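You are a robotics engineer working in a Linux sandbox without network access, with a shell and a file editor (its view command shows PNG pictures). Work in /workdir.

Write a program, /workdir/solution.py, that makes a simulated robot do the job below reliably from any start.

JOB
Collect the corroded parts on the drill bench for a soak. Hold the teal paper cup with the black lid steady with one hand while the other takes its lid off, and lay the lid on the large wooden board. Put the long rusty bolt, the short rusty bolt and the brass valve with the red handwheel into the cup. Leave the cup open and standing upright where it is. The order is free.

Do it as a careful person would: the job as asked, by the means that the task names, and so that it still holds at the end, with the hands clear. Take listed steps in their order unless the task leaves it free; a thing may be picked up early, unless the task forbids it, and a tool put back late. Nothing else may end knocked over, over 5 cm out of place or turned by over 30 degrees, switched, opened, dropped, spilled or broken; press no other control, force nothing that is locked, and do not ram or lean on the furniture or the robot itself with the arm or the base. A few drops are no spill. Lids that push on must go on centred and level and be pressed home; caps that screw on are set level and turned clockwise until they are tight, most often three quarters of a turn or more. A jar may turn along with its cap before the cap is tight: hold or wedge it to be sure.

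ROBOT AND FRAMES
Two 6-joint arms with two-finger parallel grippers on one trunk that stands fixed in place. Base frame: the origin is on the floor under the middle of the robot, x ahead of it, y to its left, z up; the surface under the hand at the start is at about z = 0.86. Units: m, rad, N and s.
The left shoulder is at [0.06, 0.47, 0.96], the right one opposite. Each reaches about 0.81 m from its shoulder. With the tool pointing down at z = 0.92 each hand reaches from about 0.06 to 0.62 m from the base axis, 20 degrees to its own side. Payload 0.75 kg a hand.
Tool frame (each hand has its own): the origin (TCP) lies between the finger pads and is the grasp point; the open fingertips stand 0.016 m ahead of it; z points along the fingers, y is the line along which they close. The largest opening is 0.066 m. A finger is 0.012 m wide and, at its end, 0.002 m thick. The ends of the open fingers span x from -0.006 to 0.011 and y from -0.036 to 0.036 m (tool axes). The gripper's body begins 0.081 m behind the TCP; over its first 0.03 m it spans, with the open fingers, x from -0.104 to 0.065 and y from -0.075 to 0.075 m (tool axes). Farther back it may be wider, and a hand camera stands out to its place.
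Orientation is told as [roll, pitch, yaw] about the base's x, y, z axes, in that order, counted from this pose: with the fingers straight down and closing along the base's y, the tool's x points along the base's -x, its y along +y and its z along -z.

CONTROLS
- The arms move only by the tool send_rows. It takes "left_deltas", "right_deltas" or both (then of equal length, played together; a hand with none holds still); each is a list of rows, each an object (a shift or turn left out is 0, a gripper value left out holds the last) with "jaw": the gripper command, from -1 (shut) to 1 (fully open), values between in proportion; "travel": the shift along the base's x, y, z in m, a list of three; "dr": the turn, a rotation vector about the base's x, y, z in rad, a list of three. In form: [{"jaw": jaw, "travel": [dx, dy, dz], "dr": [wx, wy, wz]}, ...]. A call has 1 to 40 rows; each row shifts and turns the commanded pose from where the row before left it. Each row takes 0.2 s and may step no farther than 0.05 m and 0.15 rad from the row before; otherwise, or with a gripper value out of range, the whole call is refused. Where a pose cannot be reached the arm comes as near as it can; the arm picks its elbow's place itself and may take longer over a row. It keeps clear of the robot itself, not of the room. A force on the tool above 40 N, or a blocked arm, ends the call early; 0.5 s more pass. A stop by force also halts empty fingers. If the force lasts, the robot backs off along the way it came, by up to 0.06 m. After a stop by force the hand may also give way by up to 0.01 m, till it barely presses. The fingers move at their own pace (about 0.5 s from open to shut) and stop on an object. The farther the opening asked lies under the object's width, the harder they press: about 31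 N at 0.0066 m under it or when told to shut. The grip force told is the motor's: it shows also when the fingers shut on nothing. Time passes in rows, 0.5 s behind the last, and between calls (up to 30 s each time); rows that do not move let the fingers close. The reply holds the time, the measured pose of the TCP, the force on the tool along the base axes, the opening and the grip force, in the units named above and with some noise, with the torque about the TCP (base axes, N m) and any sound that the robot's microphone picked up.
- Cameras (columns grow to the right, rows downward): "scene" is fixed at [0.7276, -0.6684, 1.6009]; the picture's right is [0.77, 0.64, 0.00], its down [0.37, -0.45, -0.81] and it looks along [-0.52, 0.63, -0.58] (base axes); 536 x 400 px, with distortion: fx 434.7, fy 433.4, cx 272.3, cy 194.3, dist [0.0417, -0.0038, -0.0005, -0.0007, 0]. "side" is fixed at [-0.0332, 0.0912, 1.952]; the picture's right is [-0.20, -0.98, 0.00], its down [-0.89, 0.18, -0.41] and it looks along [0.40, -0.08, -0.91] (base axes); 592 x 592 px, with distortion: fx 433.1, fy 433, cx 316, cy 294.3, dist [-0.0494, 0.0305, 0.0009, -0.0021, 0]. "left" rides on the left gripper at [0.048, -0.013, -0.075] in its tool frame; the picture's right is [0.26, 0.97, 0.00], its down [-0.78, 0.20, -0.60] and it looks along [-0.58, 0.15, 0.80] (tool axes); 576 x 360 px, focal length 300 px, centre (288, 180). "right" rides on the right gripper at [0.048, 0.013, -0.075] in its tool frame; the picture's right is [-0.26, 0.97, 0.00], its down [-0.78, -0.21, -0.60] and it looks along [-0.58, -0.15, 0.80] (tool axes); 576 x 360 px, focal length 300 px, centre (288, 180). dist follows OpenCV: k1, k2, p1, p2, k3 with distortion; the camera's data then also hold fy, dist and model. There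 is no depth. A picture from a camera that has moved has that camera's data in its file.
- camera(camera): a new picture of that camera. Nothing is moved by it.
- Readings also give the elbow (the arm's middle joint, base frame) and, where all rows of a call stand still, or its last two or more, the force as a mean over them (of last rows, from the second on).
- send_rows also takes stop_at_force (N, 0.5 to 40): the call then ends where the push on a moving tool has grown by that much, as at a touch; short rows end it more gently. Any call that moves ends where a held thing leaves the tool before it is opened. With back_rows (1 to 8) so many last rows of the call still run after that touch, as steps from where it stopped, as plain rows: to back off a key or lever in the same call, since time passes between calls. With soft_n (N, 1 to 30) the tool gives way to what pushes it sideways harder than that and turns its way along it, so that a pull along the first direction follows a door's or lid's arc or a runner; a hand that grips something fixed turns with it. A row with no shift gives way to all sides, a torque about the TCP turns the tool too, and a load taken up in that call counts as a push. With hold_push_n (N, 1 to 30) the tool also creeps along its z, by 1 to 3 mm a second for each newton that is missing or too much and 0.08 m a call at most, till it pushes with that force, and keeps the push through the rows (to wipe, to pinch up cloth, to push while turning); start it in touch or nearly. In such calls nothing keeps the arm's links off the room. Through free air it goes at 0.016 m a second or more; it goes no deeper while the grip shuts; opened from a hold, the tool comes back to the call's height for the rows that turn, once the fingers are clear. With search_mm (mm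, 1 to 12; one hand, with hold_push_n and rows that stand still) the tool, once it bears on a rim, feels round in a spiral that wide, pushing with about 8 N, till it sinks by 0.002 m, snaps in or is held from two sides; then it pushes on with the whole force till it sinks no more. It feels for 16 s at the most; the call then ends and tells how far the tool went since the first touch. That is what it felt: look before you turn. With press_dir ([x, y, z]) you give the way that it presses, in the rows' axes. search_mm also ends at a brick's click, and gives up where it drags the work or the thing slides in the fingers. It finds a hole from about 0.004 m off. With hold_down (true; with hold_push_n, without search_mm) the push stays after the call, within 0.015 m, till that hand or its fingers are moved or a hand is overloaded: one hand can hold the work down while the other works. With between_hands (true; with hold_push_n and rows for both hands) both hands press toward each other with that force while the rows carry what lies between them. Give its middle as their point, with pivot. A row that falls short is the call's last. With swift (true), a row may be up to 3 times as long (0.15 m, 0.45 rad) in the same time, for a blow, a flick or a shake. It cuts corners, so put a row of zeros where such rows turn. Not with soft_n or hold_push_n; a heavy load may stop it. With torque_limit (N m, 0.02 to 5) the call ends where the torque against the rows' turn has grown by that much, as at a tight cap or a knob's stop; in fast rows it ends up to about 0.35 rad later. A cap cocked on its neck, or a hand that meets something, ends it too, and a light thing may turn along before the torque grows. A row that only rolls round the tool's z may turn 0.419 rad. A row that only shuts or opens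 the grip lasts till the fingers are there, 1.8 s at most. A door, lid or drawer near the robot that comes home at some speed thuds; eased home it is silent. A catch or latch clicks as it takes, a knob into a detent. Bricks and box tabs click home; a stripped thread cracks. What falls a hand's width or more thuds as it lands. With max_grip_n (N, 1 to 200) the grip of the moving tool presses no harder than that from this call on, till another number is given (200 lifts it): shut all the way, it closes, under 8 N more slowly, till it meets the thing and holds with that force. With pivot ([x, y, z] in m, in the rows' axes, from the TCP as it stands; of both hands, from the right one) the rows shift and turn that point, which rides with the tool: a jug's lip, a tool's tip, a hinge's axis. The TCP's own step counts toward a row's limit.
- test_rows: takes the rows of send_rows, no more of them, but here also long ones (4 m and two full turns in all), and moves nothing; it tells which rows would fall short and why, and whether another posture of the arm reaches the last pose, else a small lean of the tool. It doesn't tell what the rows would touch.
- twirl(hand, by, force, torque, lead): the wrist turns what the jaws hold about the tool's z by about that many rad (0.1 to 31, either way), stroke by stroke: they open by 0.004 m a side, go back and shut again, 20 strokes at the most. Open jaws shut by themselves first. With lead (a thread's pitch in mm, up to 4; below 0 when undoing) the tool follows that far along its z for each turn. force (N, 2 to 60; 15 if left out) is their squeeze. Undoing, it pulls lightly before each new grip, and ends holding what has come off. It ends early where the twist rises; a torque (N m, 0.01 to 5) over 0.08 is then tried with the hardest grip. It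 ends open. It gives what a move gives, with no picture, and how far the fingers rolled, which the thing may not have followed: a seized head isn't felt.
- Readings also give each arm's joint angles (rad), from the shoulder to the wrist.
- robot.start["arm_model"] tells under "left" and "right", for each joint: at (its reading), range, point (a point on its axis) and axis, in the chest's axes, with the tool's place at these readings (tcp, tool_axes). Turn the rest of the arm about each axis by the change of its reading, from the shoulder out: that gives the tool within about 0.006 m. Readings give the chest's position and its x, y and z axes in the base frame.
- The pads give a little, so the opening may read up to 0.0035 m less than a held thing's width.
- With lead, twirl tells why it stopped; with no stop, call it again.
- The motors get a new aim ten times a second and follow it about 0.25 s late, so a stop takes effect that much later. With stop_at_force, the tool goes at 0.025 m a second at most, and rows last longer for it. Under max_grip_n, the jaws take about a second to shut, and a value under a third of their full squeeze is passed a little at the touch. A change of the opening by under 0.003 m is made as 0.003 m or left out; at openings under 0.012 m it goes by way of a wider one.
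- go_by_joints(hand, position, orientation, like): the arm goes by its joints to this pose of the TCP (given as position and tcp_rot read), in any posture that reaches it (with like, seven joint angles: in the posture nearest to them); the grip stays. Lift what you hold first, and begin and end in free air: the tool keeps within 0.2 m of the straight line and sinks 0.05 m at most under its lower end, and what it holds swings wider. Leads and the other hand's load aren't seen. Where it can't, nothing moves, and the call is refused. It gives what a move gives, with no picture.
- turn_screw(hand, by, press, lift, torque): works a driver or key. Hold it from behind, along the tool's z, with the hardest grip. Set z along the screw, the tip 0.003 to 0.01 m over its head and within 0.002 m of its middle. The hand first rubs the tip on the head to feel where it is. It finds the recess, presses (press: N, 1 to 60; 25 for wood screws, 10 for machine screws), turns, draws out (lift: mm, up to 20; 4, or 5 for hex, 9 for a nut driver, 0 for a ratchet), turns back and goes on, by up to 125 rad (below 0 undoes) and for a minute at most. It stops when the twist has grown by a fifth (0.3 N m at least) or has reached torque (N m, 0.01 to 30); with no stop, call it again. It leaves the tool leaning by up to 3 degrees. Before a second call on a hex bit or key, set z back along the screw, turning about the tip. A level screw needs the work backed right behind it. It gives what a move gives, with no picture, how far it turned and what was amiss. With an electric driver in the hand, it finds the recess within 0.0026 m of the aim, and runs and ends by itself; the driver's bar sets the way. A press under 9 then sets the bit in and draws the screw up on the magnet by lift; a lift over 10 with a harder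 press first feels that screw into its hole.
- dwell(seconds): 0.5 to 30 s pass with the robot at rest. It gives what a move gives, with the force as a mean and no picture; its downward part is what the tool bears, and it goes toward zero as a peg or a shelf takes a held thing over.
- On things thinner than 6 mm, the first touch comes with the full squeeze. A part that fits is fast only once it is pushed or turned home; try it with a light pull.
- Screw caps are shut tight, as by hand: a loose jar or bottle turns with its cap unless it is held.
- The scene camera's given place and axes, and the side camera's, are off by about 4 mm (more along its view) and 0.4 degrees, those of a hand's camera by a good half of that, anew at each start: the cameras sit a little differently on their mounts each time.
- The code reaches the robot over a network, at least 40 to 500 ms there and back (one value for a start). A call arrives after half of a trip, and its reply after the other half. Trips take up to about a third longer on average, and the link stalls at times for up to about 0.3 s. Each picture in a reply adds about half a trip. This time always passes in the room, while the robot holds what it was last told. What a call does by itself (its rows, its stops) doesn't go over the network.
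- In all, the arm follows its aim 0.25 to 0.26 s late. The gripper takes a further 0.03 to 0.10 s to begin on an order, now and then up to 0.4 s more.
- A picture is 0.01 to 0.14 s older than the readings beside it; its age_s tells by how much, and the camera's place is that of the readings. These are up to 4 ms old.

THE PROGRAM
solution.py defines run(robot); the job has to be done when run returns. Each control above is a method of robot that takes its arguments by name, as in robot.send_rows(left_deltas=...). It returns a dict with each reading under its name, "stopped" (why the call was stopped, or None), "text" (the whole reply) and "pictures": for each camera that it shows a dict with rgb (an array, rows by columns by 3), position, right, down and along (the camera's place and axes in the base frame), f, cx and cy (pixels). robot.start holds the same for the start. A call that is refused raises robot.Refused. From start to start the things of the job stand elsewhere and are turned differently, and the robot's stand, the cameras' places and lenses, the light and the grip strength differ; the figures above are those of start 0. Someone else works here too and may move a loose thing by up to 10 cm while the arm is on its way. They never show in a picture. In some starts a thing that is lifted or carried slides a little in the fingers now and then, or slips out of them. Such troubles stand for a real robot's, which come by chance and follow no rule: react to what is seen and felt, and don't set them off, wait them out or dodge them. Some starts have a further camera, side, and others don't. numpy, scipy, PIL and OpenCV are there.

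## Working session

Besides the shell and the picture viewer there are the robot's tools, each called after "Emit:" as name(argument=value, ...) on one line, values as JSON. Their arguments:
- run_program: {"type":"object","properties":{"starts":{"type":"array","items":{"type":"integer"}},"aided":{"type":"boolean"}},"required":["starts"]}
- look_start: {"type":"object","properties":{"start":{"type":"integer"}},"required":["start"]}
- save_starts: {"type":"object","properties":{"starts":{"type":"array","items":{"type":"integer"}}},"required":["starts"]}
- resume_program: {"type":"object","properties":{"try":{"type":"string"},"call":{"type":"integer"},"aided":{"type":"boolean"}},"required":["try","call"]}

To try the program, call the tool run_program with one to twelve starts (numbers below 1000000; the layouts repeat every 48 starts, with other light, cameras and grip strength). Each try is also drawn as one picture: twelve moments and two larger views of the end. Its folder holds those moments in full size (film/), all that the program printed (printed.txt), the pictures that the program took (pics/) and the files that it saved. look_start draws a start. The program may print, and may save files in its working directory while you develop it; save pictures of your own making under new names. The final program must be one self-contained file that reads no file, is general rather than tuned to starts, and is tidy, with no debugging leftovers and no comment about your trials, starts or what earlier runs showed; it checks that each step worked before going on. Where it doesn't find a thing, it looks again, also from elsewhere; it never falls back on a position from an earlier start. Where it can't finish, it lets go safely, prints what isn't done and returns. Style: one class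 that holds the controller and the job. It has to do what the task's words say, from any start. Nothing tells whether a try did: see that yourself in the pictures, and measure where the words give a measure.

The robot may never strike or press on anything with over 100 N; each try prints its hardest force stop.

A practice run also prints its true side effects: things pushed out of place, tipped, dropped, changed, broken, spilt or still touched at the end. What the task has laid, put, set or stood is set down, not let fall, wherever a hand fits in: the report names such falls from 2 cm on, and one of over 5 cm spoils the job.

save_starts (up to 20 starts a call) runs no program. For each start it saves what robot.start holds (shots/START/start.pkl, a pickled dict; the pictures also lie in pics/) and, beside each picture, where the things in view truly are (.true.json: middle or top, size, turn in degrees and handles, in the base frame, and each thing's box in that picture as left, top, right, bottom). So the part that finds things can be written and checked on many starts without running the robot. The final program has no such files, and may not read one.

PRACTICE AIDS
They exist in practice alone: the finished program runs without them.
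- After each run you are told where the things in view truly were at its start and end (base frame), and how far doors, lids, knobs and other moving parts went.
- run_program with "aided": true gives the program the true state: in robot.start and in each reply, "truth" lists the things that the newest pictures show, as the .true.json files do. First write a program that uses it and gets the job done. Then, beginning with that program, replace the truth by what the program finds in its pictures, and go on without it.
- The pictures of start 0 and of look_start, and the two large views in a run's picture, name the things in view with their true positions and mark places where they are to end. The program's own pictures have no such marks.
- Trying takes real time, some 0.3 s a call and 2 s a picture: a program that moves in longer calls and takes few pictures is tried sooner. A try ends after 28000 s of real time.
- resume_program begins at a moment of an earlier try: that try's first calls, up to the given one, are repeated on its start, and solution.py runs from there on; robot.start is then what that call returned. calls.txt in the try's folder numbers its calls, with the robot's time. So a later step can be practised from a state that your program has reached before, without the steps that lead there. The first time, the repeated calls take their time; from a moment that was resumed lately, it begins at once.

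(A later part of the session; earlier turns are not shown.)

```bash
cd /workdir && ls && wc -l src/* && cat src/a_geometry.py src/b_vision.py
```

```text
__pycache__
bundle.pkl
crop.py
devrun.py
dv.py
fing.py
fing2.py
fitcone.py
k0.txt
k1.txt
kin.py
lib.py
lv.py
main.py
mont.py
pics
runs
shots
solution.py
src
start0
summ.py
t1.py
t10.py
t11.py
t12.py
t13.py
t14.py
t15.py
t16.py
t17.py
t18.py
t19.py
t2.py
t3.py
t4.py
t5.py
t6.py
t7.py
t8.py
t9.py
top.py
view
vis.py
  282 src/a_geometry.py
  224 src/b_vision.py
  150 src/c_things.py
  424 src/d_controller.py
  342 src/e_job.py
    4 src/z_run.py
 1426 total
"""Takes the lid off the paper cup, lays it on the board and puts the corroded parts into the cup.

The left hand holds the cup and the right hand does the rest. Both arms are first calibrated by
looking at the cup; from then on every pose is a true pose in the base frame (m, rad, N).
"""
from functools import reduce
from itertools import product
from operator import attrgetter
from types import SimpleNamespace

import cv2
import numpy as np
from scipy.ndimage import map_coordinates
from scipy.optimize import least_squares
from scipy.spatial import cKDTree
from scipy.spatial.transform import Rotation

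# ---------------------------------------------------------------------------------- the robot

UP = np.array([0.0, 0.0, 1.0])
SIDE = {"left": 1, "right": -1}
OTHER = {"left": "right", "right": "left"}
SHOULDER = {hand: np.array([0.06, 0.47 * side, 0.96]) for hand, side in SIDE.items()}
UPPER_ARM, FOREARM, HAND = np.array([0.05955, 0.0, 0.3]), 0.3, 0.1998
JOINT_LOW = np.array([-3.054, -1.815, 0.3, -3.054, -1.832, -3.054])
JOINT_HIGH = np.array([3.054, 1.221, 3.0, 3.054, 2.199, 3.054])
JOINT_SWEEP = np.array([0.6, 0.6, 0.45, 0.15, 0.2, 0.12])    # m that the hand moves for a rad
REST = np.array([0.0, -0.7, 1.7, 0.0, 1.9, 0.0])
TOOL_DOWN = np.diag([-1.0, 1.0, -1.0])
WIDE, TIP = 0.066, 0.016                # the full opening; the fingertips' lead on the TCP

# The right hand's camera in the tool frame (columns: right, down, along); the left is its mirror.
CAMERA_PLACE = np.array([0.0476, 0.0127, -0.0747])
CAMERA_AXES = np.array([[-0.256, -0.7758, -0.5767], [0.9667, -0.2054, -0.1528], [0.0, -0.5966, 0.8025]])
# Four edges of the open fingers in that camera: both ends (column, row, tool y) and the outer side.
FINGER_EDGES = (((175.3, 143.0, -0.0385), (116.9, 174.3, -0.044), 1),
                ((196.9, 175.2, -0.0345), (179.8, 259.6, -0.0355), -1),
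                ((405.5, 88.4, 0.0385), (490.5, 94.6, 0.044), -1),
                ((395.1, 135.8, 0.0345), (442.2, 224.3, 0.0355), 1))
# Sections of a finger (z, x from, x to, thickness) and the outline of the gripper's body.
FINGER = ((TIP, -0.006, 0.006, 0.003), (-0.002, -0.009, 0.01, 0.007),
          (-0.02, -0.0125, 0.0145, 0.012), (-0.05, -0.02, 0.023, 0.022))
GRIPPER = np.array([(x, y, z) for z, xs, ys in (
    (-0.081, (-0.025, 0.03), (-0.072, -0.036, 0.0, 0.036, 0.072)),
    (-0.125, (-0.025, 0.03), (-0.072, 0.072)),
    (-0.078, (0.063,), (-0.02, 0.0, 0.02)),
    (-0.105, (-0.104, -0.06), (-0.022, 0.0, 0.022)),
    (-0.14, (-0.12, -0.06, 0.05), (-0.025, 0.025))) for x in xs for y in ys])

# The estimate: for each arm its joint offsets and its camera's shift and turn; then the cup.
ARM_STATE = {"left": slice(0, 12), "right": slice(12, 24)}
CUP_STATE = slice(24, 29)
ARM_DOUBT = [0.02, 0.008, 0.005, 0.06, 0.04, 0.06, 0.0015, 0.0015, 0.003, 0.004, 0.004, 0.004]

# --------------------------------------------------------------------------------- the things

TABLE = 0.86
BENCH_COLOUR = (212, 184, 151)
CELL = 0.004                            # the step of the bench's map
MAP = np.stack(np.broadcast_arrays(np.arange(0.2, 0.88, CELL)[:, None], np.arange(-0.7, 1.0, CELL), TABLE), -1)
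# A cup's pose is the middle of the teal wall's foot and the lean of its axis: x, y, z, ax, ay.
CUP_FOOT, CUP_RADIUS, CUP_FLARE, CUP_WALL = TABLE + 0.0025, 0.0305, 0.0838, 0.155
CUP_RIM, LID_RADIUS, LID_HEIGHT = 0.1595, 0.046, 0.018
LID_DIP, LID_LEAD = 0.21, 0.047         # the fingers' dip under the lid; its middle's lead on the TCP
DOT_ROWS = np.array([0.0168, 0.0371, 0.1059, 0.1262, 0.1465])
DOT_STEP = np.pi / 6                    # every second row is staggered by half of this
# Each part as balls about the middle of its axis; how far from that it is gripped; the opening to
# take it with; the openings at which it is held; the rolls about its axis at which it can rest.
PARTS = {
    "long bolt": SimpleNamespace(grip=0.032, aside=0.018, wide=0.034, held=(0.006, 0.024), rolls=[0], balls=np.array(
        [(x, 0, 0, 0.006) for x in np.linspace(-0.049, 0.043, 16)] + [(0.047, 0, 0.001, 0.0095)])),
    "short bolt": SimpleNamespace(grip=0.017, aside=-0.018, wide=0.034, held=(0.006, 0.024), rolls=[0], balls=np.array(
        [(x, 0, 0, 0.006) for x in np.linspace(-0.034, 0.028, 11)] + [(0.032, 0, 0.001, 0.0095)])),
    "valve": SimpleNamespace(grip=0.026, aside=0.0, wide=0.052, held=(0.018, 0.046), rolls=[0, 1.44, np.pi], balls=np.array(
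        [(x, 0, 0, r) for x, r in ((-0.022, 0.0155), (-0.008, 0.013), (0.008, 0.013), (0.022, 0.0155))]
        + [(0, 0, 0.017, 0.011)] + [(0.0175 * np.cos(a), 0.0175 * np.sin(a), 0.038, 0.003)
                                    for a in np.arange(16) * np.pi / 8]))}
BOARD_TOP = TABLE + 0.03
# The drill press as boxes about its spindle: base, table, vise, vise screw, chuck, head, feed lever.
DRILL = np.array([[-0.12, -0.095, TABLE, 0.2, 0.095, 0.897], [-0.085, -0.085, 1.025, 0.085, 0.085, 1.05],
                  [-0.08, -0.04, 1.0, 0.2, 0.04, 1.09], [-0.148, -0.032, 1.038, -0.08, 0.032, 1.102],
                  [-0.03, -0.03, 1.09, 0.2, 0.03, 1.3], [-0.08, -0.08, 1.27, 0.3, 0.08, 1.6],
                  [-0.092, -0.12, 1.19, 0.15, -0.08, 1.44]])
DRILL_PLACES = np.array(list(product(np.arange(0.52, 0.62, 0.01), np.arange(0.2, 0.9, 0.01), [0])))
CLUTTER = np.array([[0.2, -1, TABLE, 1, 1, TABLE + 0.06]])   # the layer in which loose things may lie
SEARCH_SPOTS = [(0.45, -0.1), (0.45, -0.35), (0.45, 0.15), (0.65, -0.1), (0.35, 0.35), (0.65, -0.35), (0.65, 0.15)]
# The wall, the robot's mast and the bases of its arms.
ROOM = np.array([[0.86, -2, 0, 2, 2, 3], [-1, -0.12, 0, 0.0, 0.12, 3],
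                 [-0.04, 0.37, 0, 0.14, 0.57, 1.0], [-0.04, -0.57, 0, 0.14, -0.37, 1.0]])


# ------------------------------------------------------------------------------------ geometry

def norm(vector):
    return np.linalg.norm(vector, axis=-1)


def unit(vector):
    return vector / (norm(vector)[..., None] + 1e-12)


def turn(rotation_vector):
    return cv2.Rodrigues(np.array(rotation_vector, float))[0]


def turn_between(first, second):
    return Rotation.from_matrix(second @ first.T).as_rotvec()


def about_z(angle):
    c, s = np.cos(angle), np.sin(angle)
    return np.array([[c, -s, 0], [s, c, 0], [0, 0, 1]])


def about_y(angle):
    c, s = np.cos(angle), np.sin(angle)
    return np.array([[c, 0, s], [0, 1, 0], [-s, 0, c]])


def level(heading):
    """The level unit vector(s) of a heading."""
    return np.stack([np.cos(heading), np.sin(heading), np.zeros_like(heading)], -1)


def heading_of(vector):
    return np.arctan2(vector[1], vector[0])


def tool_axes(heading, dip, roll=0.0):
    """Fingers along the heading, dipping; at roll 0 they close level and the camera is below."""
    return about_z(heading) @ about_y(dip + np.pi / 2) @ about_z(roll)


def slope(function, at, step=1e-5):
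    """The Jacobian of a function, by differences."""
    value = function(at)
    return np.stack([(function(at + step * e) - value) / step for e in np.eye(len(at))], -1)


def forward(hand, q):
    """The TCP, the tool's axes and the elbow at the joint angles q."""
    base = about_z(q[0])
    elbow = SHOULDER[hand] + base @ about_y(q[1]) @ UPPER_ARM
    forearm = base @ about_y(q[1] + q[2])
    axes = forearm @ about_z(q[3]) @ about_y(q[4]) @ about_z(q[5])
    return elbow + FOREARM * forearm[:, 2] + HAND * axes[:, 2], axes, elbow


def inverse(hand, place, axes):
    """The joint angles of a pose, for each of the wrist's two postures that is within range."""
    wrist = place - HAND * axes[:, 2] - SHOULDER[hand]
    upper, crook = norm(UPPER_ARM), np.arctan2(UPPER_ARM[0], UPPER_ARM[2])
    cosine = (wrist @ wrist - upper ** 2 - FOREARM ** 2) / (2 * upper * FOREARM)
    if abs(cosine) > 1:
        return []
    bend = np.arccos(cosine)
    lean = (np.arctan2(norm(wrist[:2]), wrist[2]) - crook
            - np.arctan2(FOREARM * np.sin(bend), upper + FOREARM * cosine))
    arm = [heading_of(wrist), lean, bend + crook]
    m = (about_z(arm[0]) @ about_y(arm[1] + arm[2])).T @ axes
    both = [np.array(arm + [np.arctan2(s * m[1, 2], s * m[0, 2]), s * np.arccos(np.clip(m[2, 2], -1, 1)),
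                            np.arctan2(s * m[2, 1], -s * m[2, 0])]) for s in (1, -1)]
    return [q for q in both if np.all((q > JOINT_LOW + 0.1) & (q < JOINT_HIGH - 0.1))]


def straight(hand, q, place, axes, step=0.02):
    """The joint path along a straight line from q to a pose, or None if the arm can't follow it."""
    start, start_axes, _ = forward(hand, q)
    twist = turn_between(start_axes, axes)
    count = int(max(norm(place - start) / step, norm(twist) / (5 * step))) + 1
    path = []
    for share in np.arange(1, count + 1) / count:
        near = [p for p in inverse(hand, start + share * (place - start), turn(share * twist) @ start_axes)
                if np.abs(p - q).max() < 0.4 and abs(p[4]) > 0.12]
        if not near:
            return None
        q = near[0]
        path.append(q)
    return path


def joint_signs(hand):
    return np.array([-SIDE[hand], 1, 1, -SIDE[hand], 1, -SIDE[hand]])


def joint_play(hand, q):
    """By how much each motor's aim must lead the joint to move it down, and to move it up."""
    place, axes, _ = forward(hand, q)
    reach = norm((place - HAND * axes[:, 2] - SHOULDER[hand])[:2])
    return (np.array([-0.002, -0.095 * reach, -0.011, -0.003, -0.002, -0.003]),
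            np.array([0.002, -0.012 * reach, 0.002, 0.003, 0.002, 0.003]))


def finger_points(opening, side):
    return np.array([(x, side * (opening / 2 + y), z) for z, *xs, thick in FINGER for x in xs for y in (0, thick)])


def camera_mount(hand):
    mirror = np.diag([1, -SIDE[hand], 1])
    return mirror @ CAMERA_PLACE, mirror @ CAMERA_AXES @ np.diag([-SIDE[hand], 1, 1])


def camera_pose(hand, read_q, errors):
    """Where a hand's camera truly is, given the joint readings and that arm's estimated errors."""
    place, axes, _ = forward(hand, read_q + errors[:6])
    seat, seat_axes = camera_mount(hand)
    return place + axes @ (seat + seat_axes @ errors[6:9]), axes @ seat_axes @ turn(errors[9:])


def arm_balls(hand, q, opening, load=None):
    """The arm as balls (x, y, z, radius), with those of a load that are given in the tool frame."""
    place, axes, elbow = forward(hand, q)
    tool = np.vstack([finger_points(opening, 1), finger_points(opening, -1), GRIPPER])
    tool = np.c_[tool, np.zeros(len(tool))]
    if load is not None:
        tool = np.vstack([tool, load])
    wrist = place - HAND * axes[:, 2]
    links = np.vstack([np.linspace(elbow, wrist, 7), np.linspace(SHOULDER[hand], elbow, 5)[2:-1],
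                       wrist + np.outer([0.045, 0.09], axes[:, 2])])
    return np.vstack([np.c_[place + tool[:, :3] @ axes.T, tool[:, 3]], np.c_[links, np.full(len(links), 0.04)]])


def gap_to_boxes(balls, boxes):
    """The least gap between balls and upright boxes (low corner, high corner)."""
    if not len(boxes):
        return np.inf
    out = np.maximum(boxes[:, :3] - balls[:, None, :3], balls[:, None, :3] - boxes[:, 3:])
    return ((norm(np.maximum(out, 0)) + np.minimum(out.max(-1), 0)).min(1) - balls[:, 3]).min()


def gap_to_balls(balls, others):
    if not len(others):
        return np.inf
    return (norm(balls[:, None, :3] - others[:, :3]) - balls[:, None, 3] - others[:, 3]).min()


def cup_axes(cup):
    axis = unit(np.array([cup[3], cup[4], 1.0]))
    first = unit(np.cross([0, 1, 0], axis))
    return np.c_[first, np.cross(axis, first), axis]


def on_cup(cup, angle, height, radius=None):
    """Points of the cup's wall, or at another radius about its axis."""
    radius = CUP_RADIUS + CUP_FLARE * height if radius is None else radius
    local = np.stack(np.broadcast_arrays(radius * np.cos(angle), radius * np.sin(angle), height), -1)
    return cup[:3] + local @ cup_axes(cup).T


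def gap_to_cup(balls, cup, height):
    local = (balls[:, :3] - cup[:3]) @ cup_axes(cup)
    aside = norm(local[:, :2]) - np.minimum(CUP_RADIUS + 0.1 * local[:, 2], LID_RADIUS)
    above = local[:, 2] - height
    inside = np.minimum(np.maximum(aside, above), 0)
    return (np.hypot(np.maximum(aside, 0), np.maximum(above, 0)) + inside - balls[:, 3]).min()


def cup_balls(cup):
    heights = np.linspace(0.03, CUP_RIM - 0.01, 5)
    return np.c_[on_cup(cup, 0, heights, 0), CUP_RADIUS + 0.004 + CUP_FLARE * heights]


def lid_balls(middle, axes):
    """The lid as a ring of balls in the plane of the first two axes."""
    return np.c_[middle + 0.035 * level(np.arange(10) * np.pi / 5) @ axes.T, np.full(10, 0.013)]


def part_pose(part):
    """The origin and axes of a part that rests on its support, rolled about its length."""
    balls, axes = PARTS[part.name].balls, about_z(part.heading) @ turn([part.roll, 0, 0])
    return np.r_[part.place, part.support - (balls[:, :3] @ axes[2] - balls[:, 3]).min()], axes


def part_balls(part):
    (origin, axes), balls = part_pose(part), PARTS[part.name].balls
    return np.c_[origin + balls[:, :3] @ axes.T, balls[:, 3]]


def in_tool(balls, place, axes):
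    return np.c_[(balls[:, :3] - place) @ axes, balls[:, 3]]


# ------------------------------------------------------------------------------------ pictures

def make_view(picture):
    left, _, right = np.linalg.svd(np.array([picture["right"], picture["down"], picture["along"]], float).T)
    rgb = np.asarray(picture["rgb"], np.float32)
    lens = [[picture["f"], 0, picture["cx"] - 0.5], [0, picture.get("fy", picture["f"]), picture["cy"] - 0.5], [0, 0, 1]]
    return SimpleNamespace(rgb=rgb, place=np.array(picture["position"], float), axes=left @ right,
                           lens=np.array(lens, float), dist=np.array(picture.get("dist", np.zeros(5)), float),
                           hidden=np.zeros(rgb.shape[:2], np.uint8), hand=None, read_q=None)


def project(view, points):
    local = (points - view.place) @ view.axes
    x, y = np.moveaxis(local[..., :2] / np.maximum(local[..., 2:], 1e-3), -1, 0)
    k1, k2, p1, p2, k3 = view.dist
    r = np.minimum(x * x + y * y, 2.0)
    gain = 1 + r * (k1 + r * (k2 + r * k3))
    bent = np.stack([x * gain + 2 * p1 * x * y + p2 * (r + 2 * x * x),
                     y * gain + 2 * p2 * x * y + p1 * (r + 2 * y * y)], -1)
    return np.clip(bent * np.diag(view.lens)[:2] + view.lens[:2, 2], -5000, 5000)


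def rays(view, pixels):
    flat = cv2.undistortPoints(np.array(pixels, float).reshape(-1, 1, 2), view.lens, view.dist)[:, 0]
    return unit(np.c_[flat, np.ones(len(flat))] @ view.axes.T)


def at_height(view, pixels, height):
    """Where the rays of these pixels meet a level plane."""
    along = rays(view, pixels)
    return view.place + along * (height - view.place[2]) / along[:, 2:]


def sample(image, pixels, outside=0.0):
    return map_coordinates(image, [pixels[..., 1], pixels[..., 0]], order=1, cval=outside, output=np.float32)


def paint_hull(mask, pixels):
    cv2.fillConvexPoly(mask, cv2.convexHull(np.round(pixels).astype(np.int32).reshape(-1, 2)), 1)
    return mask


def paint_arm(view, balls):
    """Marks what an arm hides in a view."""
    balls = balls[(balls[:, :3] - view.place) @ view.axes[:, 2] > 0.03]
    sizes = (balls[:, 3] + 0.018) * view.lens[0, 0] / ((balls[:, :3] - view.place) @ view.axes[:, 2])
    for middle, size in zip(project(view, balls[:, :3]), sizes):
        cv2.circle(view.hidden, (int(middle[0]), int(middle[1])), int(size), 1, -1)


def grown(mask, pixels):
    return cv2.dilate(mask.astype(np.uint8), np.ones((2 * pixels + 1,) * 2, np.uint8)) > 0


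def finger_edge_shifts(view):
    """How far each end of the four finger edges lies from its nominal place (px; nan if unclear)."""
    brightness = view.rgb.max(2)[:, ::-SIDE[view.hand]] + 25
    along, across = np.linspace(0, 1, 30), np.arange(-22, 22.1, 0.25)
    shifts = np.full((len(FINGER_EDGES), 2), np.nan)
    for i, (first, last, side) in enumerate(FINGER_EDGES):
        line = np.linspace(first[:2], last[:2], len(along))
        outward = side * unit(line[-1] - line[0]) @ [[0, 1], [-1, 0]]
        profile = sample(brightness, line[:, None] + across[:, None] * outward, 255)
        rise = profile[:, 8:] / profile[:, :-8]
        clear = rise.max(1) > 1.65
        if clear.sum() < 20:
            continue
        near = np.abs(np.arange(len(across) - 1) - rise.argmax(1)[:, None] - 4) < 12
        weight = np.maximum(np.diff(profile), 0) ** 2 * near + 1e-9
        found = weight @ (across[:-1] + 0.125) / weight.sum(1)
        fit = np.polyfit(along[clear], found[clear], 1)
        if np.std((found - np.polyval(fit, along))[clear]) < 0.4:
            shifts[i] = np.polyval(fit, [0, 1])
    return shifts.ravel()


def finger_edge_slopes(hand, focal=300.0):
    """How those shifts follow the camera's shift and turn on its mount."""
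    rows = []
    for first, last, side in FINGER_EDGES:
        outward = side * unit(np.subtract(last, first)[:2]) @ [[0, 1], [-1, 0]]
        for column, row, y in (first, last):
            ray = np.array([(column - 287.5) / focal, (row - 179.5) / focal, 1])
            depth = (y - CAMERA_PLACE[1]) / (CAMERA_AXES @ ray)[1]
            mirror = [-SIDE[hand], 1, 1]
            by_shift = -focal / depth * np.append(outward, -outward @ ray[:2]) * mirror
            rows.append(np.r_[by_shift, np.cross(ray * depth * mirror, by_shift)])
    return np.array(rows)


def bench_colours(view):
    """The colours of the well lit parts of the bench top in a view."""
    pixels = project(view, MAP[27:150:3, 25:350:3].reshape(-1, 3))
    colours = np.stack([sample(channel, pixels) for channel in cv2.split(view.rgb)], -1)
    colours = colours[(sample(view.hidden, pixels, 1) < 0.5) & (colours[:, 0] > 1.02 * colours[:, 2] + 5)]
    return colours[colours[:, 1] > 0.65 * np.percentile(colours[:, 1], 85)] if len(colours) else colours


def balance(view, bench):
    """Adds masks of colours to a view; they go by log ratios to the bench's colour."""
    red, light, blue = cv2.split(np.log(cv2.GaussianBlur(view.rgb, (0, 0), 0.7) / np.float32(bench) + 0.02))
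    red, blue = red - light, blue - light
    warmth, hue = red - blue, red + blue
    view.light, view.red, view.blue = light, red, blue
    view.teal = (red < -0.26) & (blue < -0.5 * red + 0.03) & (blue > -0.2)
    view.bench = (warmth < 0.15) & (light > -0.7) & ((warmth > -0.17) | (light > -0.1)) & ~view.teal
    view.wood = (warmth > 0.17) & (hue < 0.2) & ~view.teal
    view.grey = (warmth < 0.05) & ~view.bench & ~view.teal
    view.rust = (warmth > 0.12) & (light < -0.45) & (hue > 0.03) & (red < 0.5)
    view.brass = (warmth > 0.1) & (light < -0.35) & (hue < 0.03) & ~view.teal
    view.wheel = (red > 0.45) & (hue > 0.4)


def cup_guesses(view):
    """Upright cups that would explain the teal patches on the bench, the largest first."""
    _, _, stats, middles = cv2.connectedComponentsWithStats(view.teal.astype(np.uint8))
    guesses = []
    for i in 1 + np.argsort(-stats[1:, 4]):
        x, y, z = at_height(view, middles[i], CUP_FOOT + 0.07)[0]
        area = stats[i, 4] * (norm([x, y, z] - view.place) / view.lens[0, 0]) ** 2
        if 0.15 < x < 0.8 and abs(y) < 0.7 and 0.0006 < area < 0.03 and stats[i, 4] > 60:
            guesses.append(np.array([x, y, CUP_FOOT, 0, 0]))
    return guesses[:3]


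def cup_outline(view, cup, count=40):
    """The teal wall's outline in a view: its pixels and their outward normals."""
    eye = (view.place - cup[:3]) @ cup_axes(cup)
    facing = heading_of(eye)
    half = np.arccos(min((CUP_RADIUS + CUP_FLARE * eye[2]) / norm(eye[:2]), 0.999))
    share, ones = (np.arange(count) + 0.5) / count, np.ones(count)
    angle = facing + half * np.r_[-ones, 0.9 * (2 * share - 1), ones, 0.85 * (1 - 2 * share)]
    height = CUP_WALL * np.r_[0.94 * share[::-1], 0 * ones, 0.94 * share, ones]
    pixels = project(view, on_cup(cup, angle, height))
    along = np.gradient(pixels.reshape(4, count, 2), axis=1).reshape(-1, 2)
    return pixels, unit(along) @ [[0, 1], [-1, 0]]


def teal_border(view, near):
    """The border of the teal patches in a region, as far as nothing in front of them cuts it."""
    _, labels = cv2.connectedComponents(view.teal.astype(np.uint8))
    counts = np.bincount(labels[near & view.teal], minlength=2)
    if counts.max() < 40:
        return np.zeros((0, 2))
    patch = np.isin(labels, np.flatnonzero(counts > 0.08 * counts.max())).astype(np.uint8)
    border = np.vstack(cv2.findContours(patch, cv2.RETR_EXTERNAL, cv2.CHAIN_APPROX_NONE)[0])[:, 0]
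    unsure = np.pad(view.hidden[3:-3, 3:-3], 3, constant_values=1) > 0
    dented = ~grown(paint_hull(np.zeros_like(patch), border) == 0, 2)
    green, mask = view.rgb[..., 1], patch.astype(np.float32)
    outer = cv2.blur(green * (1 - mask), (5, 5)) / (cv2.blur(1 - mask, (5, 5)) + 1e-6)
    inner = cv2.blur(green * mask, (7, 7)) / (cv2.blur(mask, (7, 7)) + 1e-6)
    border = border[~(unsure | dented & (outer > 0.85 * inner))[border[:, 1], border[:, 0]]]
    return border[::1 + len(border) // 300].astype(float)


def fit_cup_outline(view, guess, doubt):
    """The cup whose outline fits the teal border, and the share of the border that it explains."""
    near = grown(paint_hull(np.zeros_like(view.hidden), cup_outline(view, guess)[0]), 15)
    border = teal_border(view, near)
    if len(border) < 30:
        return None, 0.0
    cup, stiffness = guess, np.diag(1 / np.square(doubt))
    for scale in np.geomspace(30, 0.8, 18):
        pixels, normals = cup_outline(view, cup)
        nearest = cKDTree(pixels).query(border)[1]
        miss = ((border - pixels[nearest]) * normals[nearest]).sum(1)
        jacobian = slope(lambda c: (cup_outline(view, c)[0] * normals).sum(1), cup)[nearest]
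        weighted = jacobian.T * 0.1 / (scale + miss ** 2 / scale) ** 2
        cup = cup + np.linalg.solve(weighted @ jacobian + stiffness, weighted @ miss - stiffness @ (cup - guess))
    return cup, np.mean(np.abs(miss) < 1.5)


def white_dots(view):
    """The middles of the whole, elliptic white dots on teal ground."""
    teal = view.teal
    count, labels, stats, _ = cv2.connectedComponentsWithStats((~teal).astype(np.uint8), connectivity=4)
    dots = []
    for i in range(1, count):
        x, y, width, height, area = stats[i]
        if not 12 <= area <= 1500 or min(x, y, teal.shape[1] - x - width, teal.shape[0] - y - height) < 4:
            continue
        window = np.s_[y - 3:y + height + 3, x - 3:x + width + 3]
        blob, red = labels[window] == i, view.rgb[window][..., 0]
        dark, bright = np.median(red[grown(blob, 3) & teal[window]]), np.percentile(red[blob], 80)
        if bright < 1.3 * dark + 5:
            continue
        m = cv2.moments(np.clip(2 * (red - dark) / (bright - dark) - 0.5, 0, 1) * grown(blob, 1))
        if m["m00"] > 5 and m["m00"] ** 2 > 0.9 * 4 * np.pi * np.sqrt(max(m["mu20"] * m["mu02"] - m["mu11"] ** 2, 0)):
            dots.append((x - 3 + m["m10"] / m["m00"], y - 3 + m["m01"] / m["m00"]))
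    return np.array(dots).reshape(-1, 2)


def fit_cup_dots(view, cup):
    """The cup's pose and its covariance from the printed dots, starting from a near pose."""
    dots = white_dots(view)
    if len(dots) < 6:
        return None
    for _ in range(2):
        eye, along = (view.place - cup[:3]) @ cup_axes(cup), rays(view, dots) @ cup_axes(cup)
        radius = CUP_RADIUS + CUP_FLARE * eye[2]
        a = norm(along[:, :2]) ** 2 - (CUP_FLARE * along[:, 2]) ** 2
        b = along[:, :2] @ eye[:2] - CUP_FLARE * along[:, 2] * radius
        c = eye[:2] @ eye[:2] - radius ** 2
        hits = eye + along * ((-b - np.sqrt(np.maximum(b * b - a * c, 0))) / a)[:, None]
        row = np.abs(hits[:, 2:] - DOT_ROWS).argmin(1)
        angle, stagger = heading_of(hits.T), row % 2 * DOT_STEP / 2
        sure = np.abs(hits[:, 2] - DOT_ROWS[row]) < 0.005
        phase = np.angle(np.exp(12j * (angle - stagger))[sure].sum()) / 12
        printed = stagger + np.round((angle - stagger - phase) / DOT_STEP) * DOT_STEP
        sure &= np.abs(angle - printed - phase) < 0.08
        if sure.sum() < 6:
            return None

        def misses(x, start=cup):
            pixels = project(view, on_cup(x[:5], printed[sure] + x[5], DOT_ROWS[row[sure]]))
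            return np.r_[(pixels - dots[sure]).ravel(), (x[:5] - start) * [10, 10, 10, 3, 3]]

        fit = least_squares(misses, np.r_[cup, phase], x_scale=[1e-3] * 3 + [1e-2] * 3, loss="cauchy", f_scale=0.4)
        cup = fit.x[:5]
    if np.sum(norm(fit.fun[:-5].reshape(-1, 2)) < 0.8) < max(6, 0.6 * sure.sum()):
        return None
    return cup, 0.09 * np.linalg.inv(fit.jac.T @ fit.jac + 1e-6 * np.eye(6))[:5, :5]
```

```bash
cd /workdir && cat src/d_controller.py
```

```text
class SoakJob:
    """The controller of both arms, and the job."""

    def __init__(self, robot):
        self.robot = robot
        self.reading = robot.start
        self.cameras = [name for name in robot.start["pictures"] if name not in SIDE]
        self.state = np.zeros(29)
        self.doubt = np.diag(np.square(2 * ARM_DOUBT + [0.03, 0.03, 0.0005, 0.001, 0.001]))
        self.aim = {hand: self.read_joints(hand) for hand in SIDE}
        self.load = {hand: None for hand in SIDE}
        self.colours = {}
        self.views = []
        self.drill = None
        self.wood_votes = np.zeros(MAP.shape[:2])
        self.wood = self.wood_votes - 1         # how far each cell of the map lies inside the wood
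        self.parts = {}                         # those that have been found on the bench
        self.wanted = list(PARTS)               # those that aren't in the cup yet
        self.cup_height = CUP_RIM + LID_HEIGHT
        self.cup_home = None
        self.cup_held = False
        self.lid_loose = False
        self.lid = None                         # where it lies, once it has been laid down

    # ---------------------------------------------------------------------------- the estimate

    @property
    def cup(self):
        return self.state[CUP_STATE].copy()

    def errors(self, hand):
        return self.state[ARM_STATE[hand]]

    def read_joints(self, hand, place=None):
        """The joint readings, steadied by the more exact reading of the TCP's place."""
        q = np.delete(self.reading[f"{hand}_joint angles"], 2) * joint_signs(hand)
        jacobian = slope(lambda angles: forward(hand, angles)[0], q)
        miss = self.reading[f"{hand}_position"] - forward(hand, q)[0]
        return q + jacobian.T @ np.linalg.solve(jacobian @ jacobian.T + 0.01 * np.eye(3), miss)

    def joints(self, hand):
        return self.read_joints(hand) + self.errors(hand)[:6]

    def pose(self, hand):
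        return forward(hand, self.joints(hand))[:2]

    def opening(self, hand):
        return self.reading[f"{hand}_opening"]

    def balls(self, hand):
        return arm_balls(hand, self.joints(hand), self.opening(hand), self.load[hand])

    def learn(self, expected, measured, noise, gate=30.0):
        """An iterated Kalman update; a measurement that contradicts the estimate is turned down."""
        state = self.state
        for _ in range(3):
            jacobian = slope(expected, state)
            miss = measured - expected(state) + jacobian @ (state - self.state)
            weight = np.linalg.inv(jacobian @ self.doubt @ jacobian.T + noise)
            gain = self.doubt @ jacobian.T @ weight
            state = self.state + gain @ miss
        if miss @ weight @ miss > gate:
            return False
        self.state, self.doubt = state, self.doubt - gain @ jacobian @ self.doubt
        self.doubt = (self.doubt + self.doubt.T) / 2
        return True

    def doubt_cup(self, shift=0.1, lean=0.0):
        self.doubt[CUP_STATE, CUP_STATE] += np.diag(np.square([shift, shift, 0.03 * lean, lean, lean]))

    # --------------------------------------------------------------------------------- looking

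    def look(self, camera, picture=None):
        view = make_view(picture or self.call("camera", camera=camera)["pictures"][camera])
        if camera in SIDE:
            seat, seat_axes = camera_mount(camera)
            axes, q = view.axes @ seat_axes.T, self.read_joints(camera)
            exact = [p for p in inverse(camera, view.place - axes @ seat, axes) if np.abs(p - q).max() < 0.02]
            view.hand, view.read_q, view.opening = camera, exact[0] if exact else q, self.opening(camera)
            self.place_view(view)
            place, axes = self.pose(camera)
            for side in (1, -1):
                paint_hull(view.hidden, project(view, place + finger_points(view.opening, side) @ axes.T))
        for hand in SIDE:
            if hand != camera:
                paint_arm(view, self.balls(hand))
        view.hidden = grown(view.hidden, 5).astype(np.uint8)
        colours = bench_colours(view)
        unclipped = colours[colours.max(1) < 250]
        if len(unclipped) > 400 or camera not in self.colours and len(unclipped) > 20:
            self.colours.setdefault(camera, []).append(np.median(unclipped, 0))
        bench = np.median(self.colours.get(camera, [BENCH_COLOUR]), 0)
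        balance(view, bench * (np.median(colours[:, 1]) / bench[1] if len(colours) > 100 else 1))
        self.views.append(view)
        return view

    def place_view(self, view):
        if view.hand:
            view.place, view.axes = camera_pose(view.hand, view.read_q, self.errors(view.hand))

    def sight_cup(self, view):
        """Learns from a hand camera's view of the cup; tells whether it shows the cup at all."""
        def expected(state):
            place, axes = camera_pose(view.hand, view.read_q, state[ARM_STATE[view.hand]])
            change, cup = view.axes @ axes.T, state[CUP_STATE]
            axis = change @ cup_axes(cup)[:, 2]
            return np.r_[view.place + change @ (cup[:3] - place), axis[:2] / axis[2]]

        for guess in [self.cup] + cup_guesses(view):
            rough, _ = fit_cup_outline(view, guess, [0.03, 0.03, 0.03, 0.08, 0.08])
            fit = rough is not None and fit_cup_dots(view, rough)
            if not fit:
                continue
            noise = fit[1] + np.diag(np.square([0.0006] * 3 + [0.002] * 2))
            for shift, lean in ((0, 0), (0.1, 0), (0, 0.1)):
                self.doubt_cup(shift, lean)
                if self.learn(expected, fit[0], noise):
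                    view.cup_moved = shift + lean > 0
                    self.place_view(view)
                    return True
        return False

    def viewpoints(self, hand, target, headings, dips, rolls, distance):
        """Free arm postures whose camera sees the target between the fingers."""
        seat, seat_axes = camera_mount(hand)
        sight = unit(seat_axes @ [0.04 * -SIDE[hand], -0.12, 1])
        world, outward = self.world(hand), heading_of(target - SHOULDER[hand])
        found = []
        for heading, dip, roll in product(headings, dips, rolls):
            axes = tool_axes(outward + heading, dip, roll) @ about_y(np.arctan2(-sight[0], sight[2]))
            found += inverse(hand, target - axes @ (seat + distance * sight), axes)
        return [q for q in found if abs(q[4]) > 0.2 and self.clearance(hand, q, world) > 0.03]

    # ---------------------------------------------------------------------------- keeping clear

    def world(self, hand, without=(), opening=None):
        """What this hand has to keep clear of; 'without' names what it is meant to touch."""
        other = self.balls(OTHER[hand])
        other[:, 3] = np.maximum(other[:, 3], 0.01)
        balls = [other] + [part_balls(part) for name, part in self.parts.items() if name not in without]
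        if self.lid is not None and "lid" not in without:
            balls.append(lid_balls(self.lid + 0.008 * UP, np.eye(3)))
        boxes = [ROOM, DRILL + self.drill] + ([] if "bench" in without else [CLUTTER])
        return SimpleNamespace(boxes=np.vstack(boxes), balls=np.vstack(balls), opening=opening or self.opening(hand),
                               load=None if "load" in without else self.load[hand], without=without, cup=self.cup)

    def clearance(self, hand, q, world):
        balls = arm_balls(hand, q, world.opening, world.load)
        body = np.vstack([balls[32:32 + len(GRIPPER)], balls[-11:]])
        over_bench, by_cup = (body if name in world.without else balls for name in ("bench", "cup"))
        aside, above = -map_value(self.wood, balls), balls[:, 2] - BOARD_TOP
        to_wood = np.hypot(np.maximum(aside, 0), np.maximum(above, 0)) + np.minimum(np.maximum(aside, above), 0)
        gaps = [(over_bench[:, 2] - over_bench[:, 3]).min() - TABLE, (to_wood - balls[:, 3]).min(),
                gap_to_boxes(np.delete(balls, [-4, -3], 0), world.boxes),
                gap_to_balls(balls, world.balls), gap_to_cup(by_cup, world.cup, self.cup_height)]
        if gap_to_balls(balls[:-11], balls[-11:-5]) < 0 or gap_to_balls(balls[:-11], balls[-4:-2]) < 0:
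            gaps.append(-0.01)
        return min(gaps)

    def route(self, hand, goal):
        """Postures that lead to the goal by straight joint moves through free air, or None."""
        start, world = self.joints(hand), self.world(hand)
        ends = [(forward(hand, q)[0], self.clearance(hand, q, world)) for q in (start, goal)]
        known = {}

        def free(first, last):
            key = first.tobytes() + last.tobytes()
            if key not in known:
                known[key] = all(
                    self.clearance(hand, q, world) > min(0.03, *(
                        gap - 0.004 + 0.15 * norm(forward(hand, q)[0] - place) for place, gap in ends))
                    for q in np.linspace(first, last, 2 + int(norm((last - first) * JOINT_SWEEP) / 0.02)))
            return known[key]

        def near(q):
            lifts = [q + [swing, back, bend, 0, 0, 0] for swing, back, bend in
                     product((0, -0.3, 0.3), (-0.15, -0.35, -0.6), (-0.25, 0, 0.3))]
            return [q] + [p for p in lifts if np.all((p > JOINT_LOW) & (p < JOINT_HIGH))
                          and self.clearance(hand, p, world) > 0.03]

        if free(start, goal):
            return [goal]
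        routes = [[start, out, back, goal] for out, back in product(near(start), near(goal))]
        for way in sorted(routes, key=lambda way: norm(np.diff(way, axis=0) * JOINT_SWEEP).sum()):
            if free(way[0], way[1]) and free(way[2], way[3]) and free(way[1], way[2]):
                return [q for before, q in zip(way, way[1:]) if q is not before]
        return None

    def plan(self, hand, options, world, margin=0.008, keep=4, from_here=False):
        """The best options, each a cost and poses to pass on straight lines, that the arm can follow."""
        start, plans = self.joints(hand), []
        rated = [(option.cost + 0.3 * norm((q - start) * JOINT_SWEEP), q, option)
                 for option in options for q in ([start] if from_here else inverse(hand, *option.poses[0]))]
        for cost, first, option in sorted(rated, key=lambda entry: entry[0]):
            if len(plans) >= keep and cost > sorted(plan.cost for plan in plans)[keep - 1]:
                break
            path = [first]
            for pose in option.poses[0 if from_here else 1:]:
                line = straight(hand, path[-1], *pose)
                if line is None:
                    break
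                path += line
            else:
                gap = min(self.clearance(hand, q, world) for q in path)
                if gap > margin:
                    kink = min(abs(q[4]) for q in path)
                    cost += 20 * max(0.025 - gap, 0) + 2 * max(0.35 - kink, 0)
                    plans.append(SimpleNamespace(**{**vars(option), "cost": cost, "first": first}))
        return sorted(plans, key=lambda plan: plan.cost)[:keep]

    def begin(self, hand, plans):
        """Brings the arm to the first pose of the best plan that it can get to."""
        return next((plan for plan in plans if self.swing(hand, plan.first)), None)

    # ---------------------------------------------------------------------------------- moving

    def call(self, control, **arguments):
        reply = getattr(self.robot, control)(**arguments)
        self.reading = {**self.reading, **reply}
        self.lid_loose |= "heard: pop" in reply["text"]
        return reply

    def lead(self, hand, lead, before, q):
        """The motors' lead on the joints that takes up their play for the step to q."""
        down, up = joint_play(hand, q)
        return np.where(q - before > 4e-4, np.maximum(lead, up), np.where(q - before < -4e-4, np.minimum(lead, down), lead))

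    def swing(self, hand, goal):
        """Goes to a posture through free air; tells whether it got there."""
        way = self.route(hand, goal)
        if way is None:
            return False
        for stop in way:
            start = self.joints(hand)
            legs = 1 + int(norm((stop - start) * JOINT_SWEEP) / 0.3)
            for q in np.linspace(start, stop, legs + 1)[1:]:
                down, up = joint_play(hand, q)
                aim = q - self.errors(hand)[:6] + self.lead(hand, (down + up) / 2, self.joints(hand), q)
                place, axes, _ = forward(hand, aim)
                try:
                    reply = self.call("go_by_joints", hand=hand, position=place.tolist(),
                                      orientation=Rotation.from_matrix(axes @ TOOL_DOWN).as_euler("xyz").tolist(),
                                      like=np.insert(aim * joint_signs(hand), 2, 0).tolist())
                except self.robot.Refused:
                    return False
                self.aim[hand] = self.read_joints(hand) if reply["stopped"] else aim
                if reply["stopped"]:
                    return False
        return np.abs(self.joints(hand) - goal).max() < 0.15

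    def rest(self, hand):
        return np.abs(self.joints(hand) - REST).max() < 0.15 or self.swing(hand, REST)

    def follow(self, hand, path, **options):
        """Moves along a joint path by rows; tells whether it ran to its end."""
        before, offsets = self.joints(hand), self.errors(hand)[:6]
        down, up = joint_play(hand, before)
        aim, rows = self.aim[hand], []
        lead = np.clip(aim + offsets - before, 1.5 * down - 0.02, 1.5 * up + 0.02)
        for q in path:
            lead = self.lead(hand, lead, before, q)
            (start, start_axes, _), (place, axes, _) = forward(hand, aim), forward(hand, q - offsets + lead)
            twist = turn_between(start_axes, axes)
            count = 1 + int(max(norm(place - start) / 0.045, norm(twist) / 0.14))
            rows += count * [{"travel": ((place - start) / count).tolist(), "dr": (twist / count).tolist()}]
            before, aim = q, q - offsets + lead
        self.aim[hand] = aim
        return self.send(hand, rows + [{}], **options)

    def send(self, hand, rows, **options):
        for first in range(0, len(rows), 40):
            if self.call("send_rows", **{f"{hand}_deltas": rows[first:first + 40]}, **options)["stopped"]:
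                self.aim[hand] = self.read_joints(hand)
                return False
        return True

    def glide(self, hand, place, axes=None, step=0.02, within=None):
        """Goes on a straight line to a pose, correcting till it is 'within' that of its place."""
        axes = self.pose(hand)[1] if axes is None else axes
        for _ in range(4):
            path = straight(hand, self.joints(hand), place, axes, step)
            if path is None or not self.follow(hand, path):
                return False
            if within is None or norm(self.pose(hand)[0] - place) < within:
                break
        return True

    def shift(self, hand, by, step=0.02):
        return self.glide(hand, self.pose(hand)[0] + by, step=step)

    def open(self, hand, opening=WIDE):
        self.send(hand, [{"jaw": 2 * opening / WIDE - 1}, {}, {}], max_grip_n=200)

    def close(self, hand, force=200):
        """Shuts the fingers with at most this force and tells the opening."""
        self.send(hand, [{"jaw": -1}] + 4 * [{}], max_grip_n=force)
        for _ in range(6):
            before = self.opening(hand)
            self.send(hand, [{}])
            if abs(self.opening(hand) - before) < 0.0004:
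                break
        return self.opening(hand)

    # ----------------------------------------------------------------------------- calibration

    def find_cup(self, views):
        """Sets the cup roughly from any view that shows it."""
        fits = [fit_cup_outline(view, guess, [0.04, 0.04, 0.002, 0.005, 0.005]) + (view,)
                for view in views for guess in cup_guesses(view)]
        fits = [(share + 0.3 * (view is views[0]), cup) for cup, share, view in fits if share > 0.15]
        if fits:
            self.state[CUP_STATE] = [*max(fits, key=lambda fit: fit[0])[1][:2], CUP_FOOT, 0, 0]
            self.doubt_cup()
        return bool(fits)

    def calibrate(self, hand, count):
        """Looks at the cup from the postures that tell most about the arm's joint offsets."""
        def worth(q):
            def expected(state):
                place, axes = camera_pose(hand, q - self.errors(hand)[:6], state[ARM_STATE[hand]])
                cup = state[CUP_STATE]
                return np.r_[(cup[:3] - place) @ axes / 0.001, cup_axes(cup)[:, 2] @ axes / 0.003]
            jacobian = slope(expected, self.state)
            gain = np.linalg.slogdet(np.eye(6) + jacobian @ self.doubt @ jacobian.T)[1]
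            return gain - 2.5 * norm((q - self.joints(hand)) * JOINT_SWEEP)

        sightings, been = 0, []
        for _ in range(2 * count + 2):
            options = self.viewpoints(hand, self.cup[:3] + 0.085 * UP, (-0.7, -0.35, 0, 0.35, 0.7),
                                      (0.25, 0.5, 0.75), (-1.5, -0.75, 0, 0.75, 1.5), 0.24)
            options = [q for q in options if all(norm(q - p) > 0.7 for p in been)]
            for q in sorted(options, key=worth, reverse=True)[:8]:
                if self.swing(hand, q):
                    break
            been.append(self.joints(hand))
            sightings += self.sight_cup(self.look(hand))
            if sightings == count:
                return True
        return False

    def calibrate_camera(self, hand):
        """Learns how the camera sits on its mount from where it sees the open fingers."""
        shifts = np.array([finger_edge_shifts(view) for view in self.views
                           if view.hand == hand and view.opening > WIDE - 0.001])
        for column, row in zip(shifts.T, finger_edge_slopes(hand)):
            seen = column[np.isfinite(column)]
            if len(seen) and np.sum(np.abs(seen - np.median(seen)) < 0.5) >= 2:
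                self.learn(lambda state: row[None] @ state[ARM_STATE[hand]][6:], np.median(seen), np.eye(1), gate=16)

    # ------------------------------------------------------------------------ finding the things

    def past_cup(self, view):
        """A copy of a view, placed by the newest estimate, in which the cup counts as hidden."""
        view = SimpleNamespace(**{**vars(view), "hidden": view.hidden.copy()})
        self.place_view(view)
        outline = on_cup(self.cup, np.arange(12)[:, None] * np.pi / 6, np.array([0, self.cup_height]),
                         np.array([CUP_RADIUS, LID_RADIUS]) + 0.008)
        paint_hull(view.hidden, project(view, outline))
        return view

    def find_drill(self):
        evidence = sum(drill_evidence(self.past_cup(view)) for view in self.views if view.hand != "right")
        places = DRILL_PLACES[evidence > evidence.max() - 0.001]
        self.drill = np.r_[places.min(0), places.max(0)]

    def notice(self, view):
        """Brings the wood's map and the parts' places up to date with a view."""
        view = self.past_cup(view)
        evidence = wood_evidence(view) * (1 if view.hand else 0.6)
        self.wood_votes = np.where(evidence != 0, 0.5 * self.wood_votes + evidence, self.wood_votes)
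        wood = opened(closed(self.wood_votes > 0, 0.012), 0.044)
        self.wood = np.minimum(distances(wood), 1) - np.minimum(distances(~wood), 1)
        for name, part in list(self.parts.items()) if view.hand else ():
            fit = fit_part(view, [part])
            if part.near and fit.found > 0.3 and fit.missed < 0.3 * fit.found:
                self.parts[name] = fit
            elif part.near and fit.missed > max(0.25, fit.found):
                del self.parts[name]
        names = [name for name in self.wanted if name not in self.parts or view.hand and not self.parts[name].near]
        self.parts.update(find_parts(view, names, self.wood))

    def look_at(self, place, distance=0.32):
        """A view of a place on the bench by a free hand, from where it hasn't been looked at before."""
        target, options = np.r_[place[:2], TABLE], []
        for hand in ("right",) if self.cup_held else SIDE:
            for q in self.viewpoints(hand, target, (-0.6, 0, 0.6), (0.9, 1.15, 1.4), (-2.4, -1.5, 0, 1.5, 2.4), distance):
                eye = camera_pose(hand, q - self.errors(hand)[:6], self.errors(hand))[0]
                behind_cup = gap_to_cup(np.c_[np.linspace(eye, target, 12), np.full(12, 0.04)], self.cup, CUP_RIM) < 0
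                stale = any(norm(view.place - eye) < 0.05 for view in self.views[-8:])
                options.append((norm((q - self.joints(hand)) * JOINT_SWEEP) + norm((eye - target)[:2]) * 2
                                + behind_cup + stale + 0.4 * (hand == "left"), hand, q))
        for _, hand, q in sorted(options, key=lambda option: option[0])[:6]:
            if self.swing(hand, q):
                view = self.look(hand)
                self.notice(view)
                if hand == "left":
                    self.rest("left")
                return view
        return None

    def survey(self, names, near=None):
        """Looks about till these parts have been seen from close by; tells whether they all were."""
        for camera in self.cameras:
            self.notice(self.look(camera))
        spots = ([] if near is None else [near]) + 2 * SEARCH_SPOTS
        while spots and not all(name in self.parts and self.parts[name].near for name in names):
            rough = [part for part in self.parts.values() if part.name in names and not part.near]
            self.look_at(rough[0].place if rough else spots.pop(0))
            if rough and self.parts[rough[0].name] is rough[0]:
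                spots.insert(0, self.parts.pop(rough[0].name).place)
        return all(name in self.parts for name in names)

    def find_board(self):
        """Looks at the widest piece of wood; tells whether that is wide enough for the lid."""
        for spot in [None] + SEARCH_SPOTS:
            if spot is not None:
                self.look_at(spot)
            if self.wood.max() > 0.045:
                self.look_at(MAP[self.wood > self.wood.max() - 0.01].mean(0), 0.36)
            if self.wood.max() > 0.06:
                return True
        return False
```

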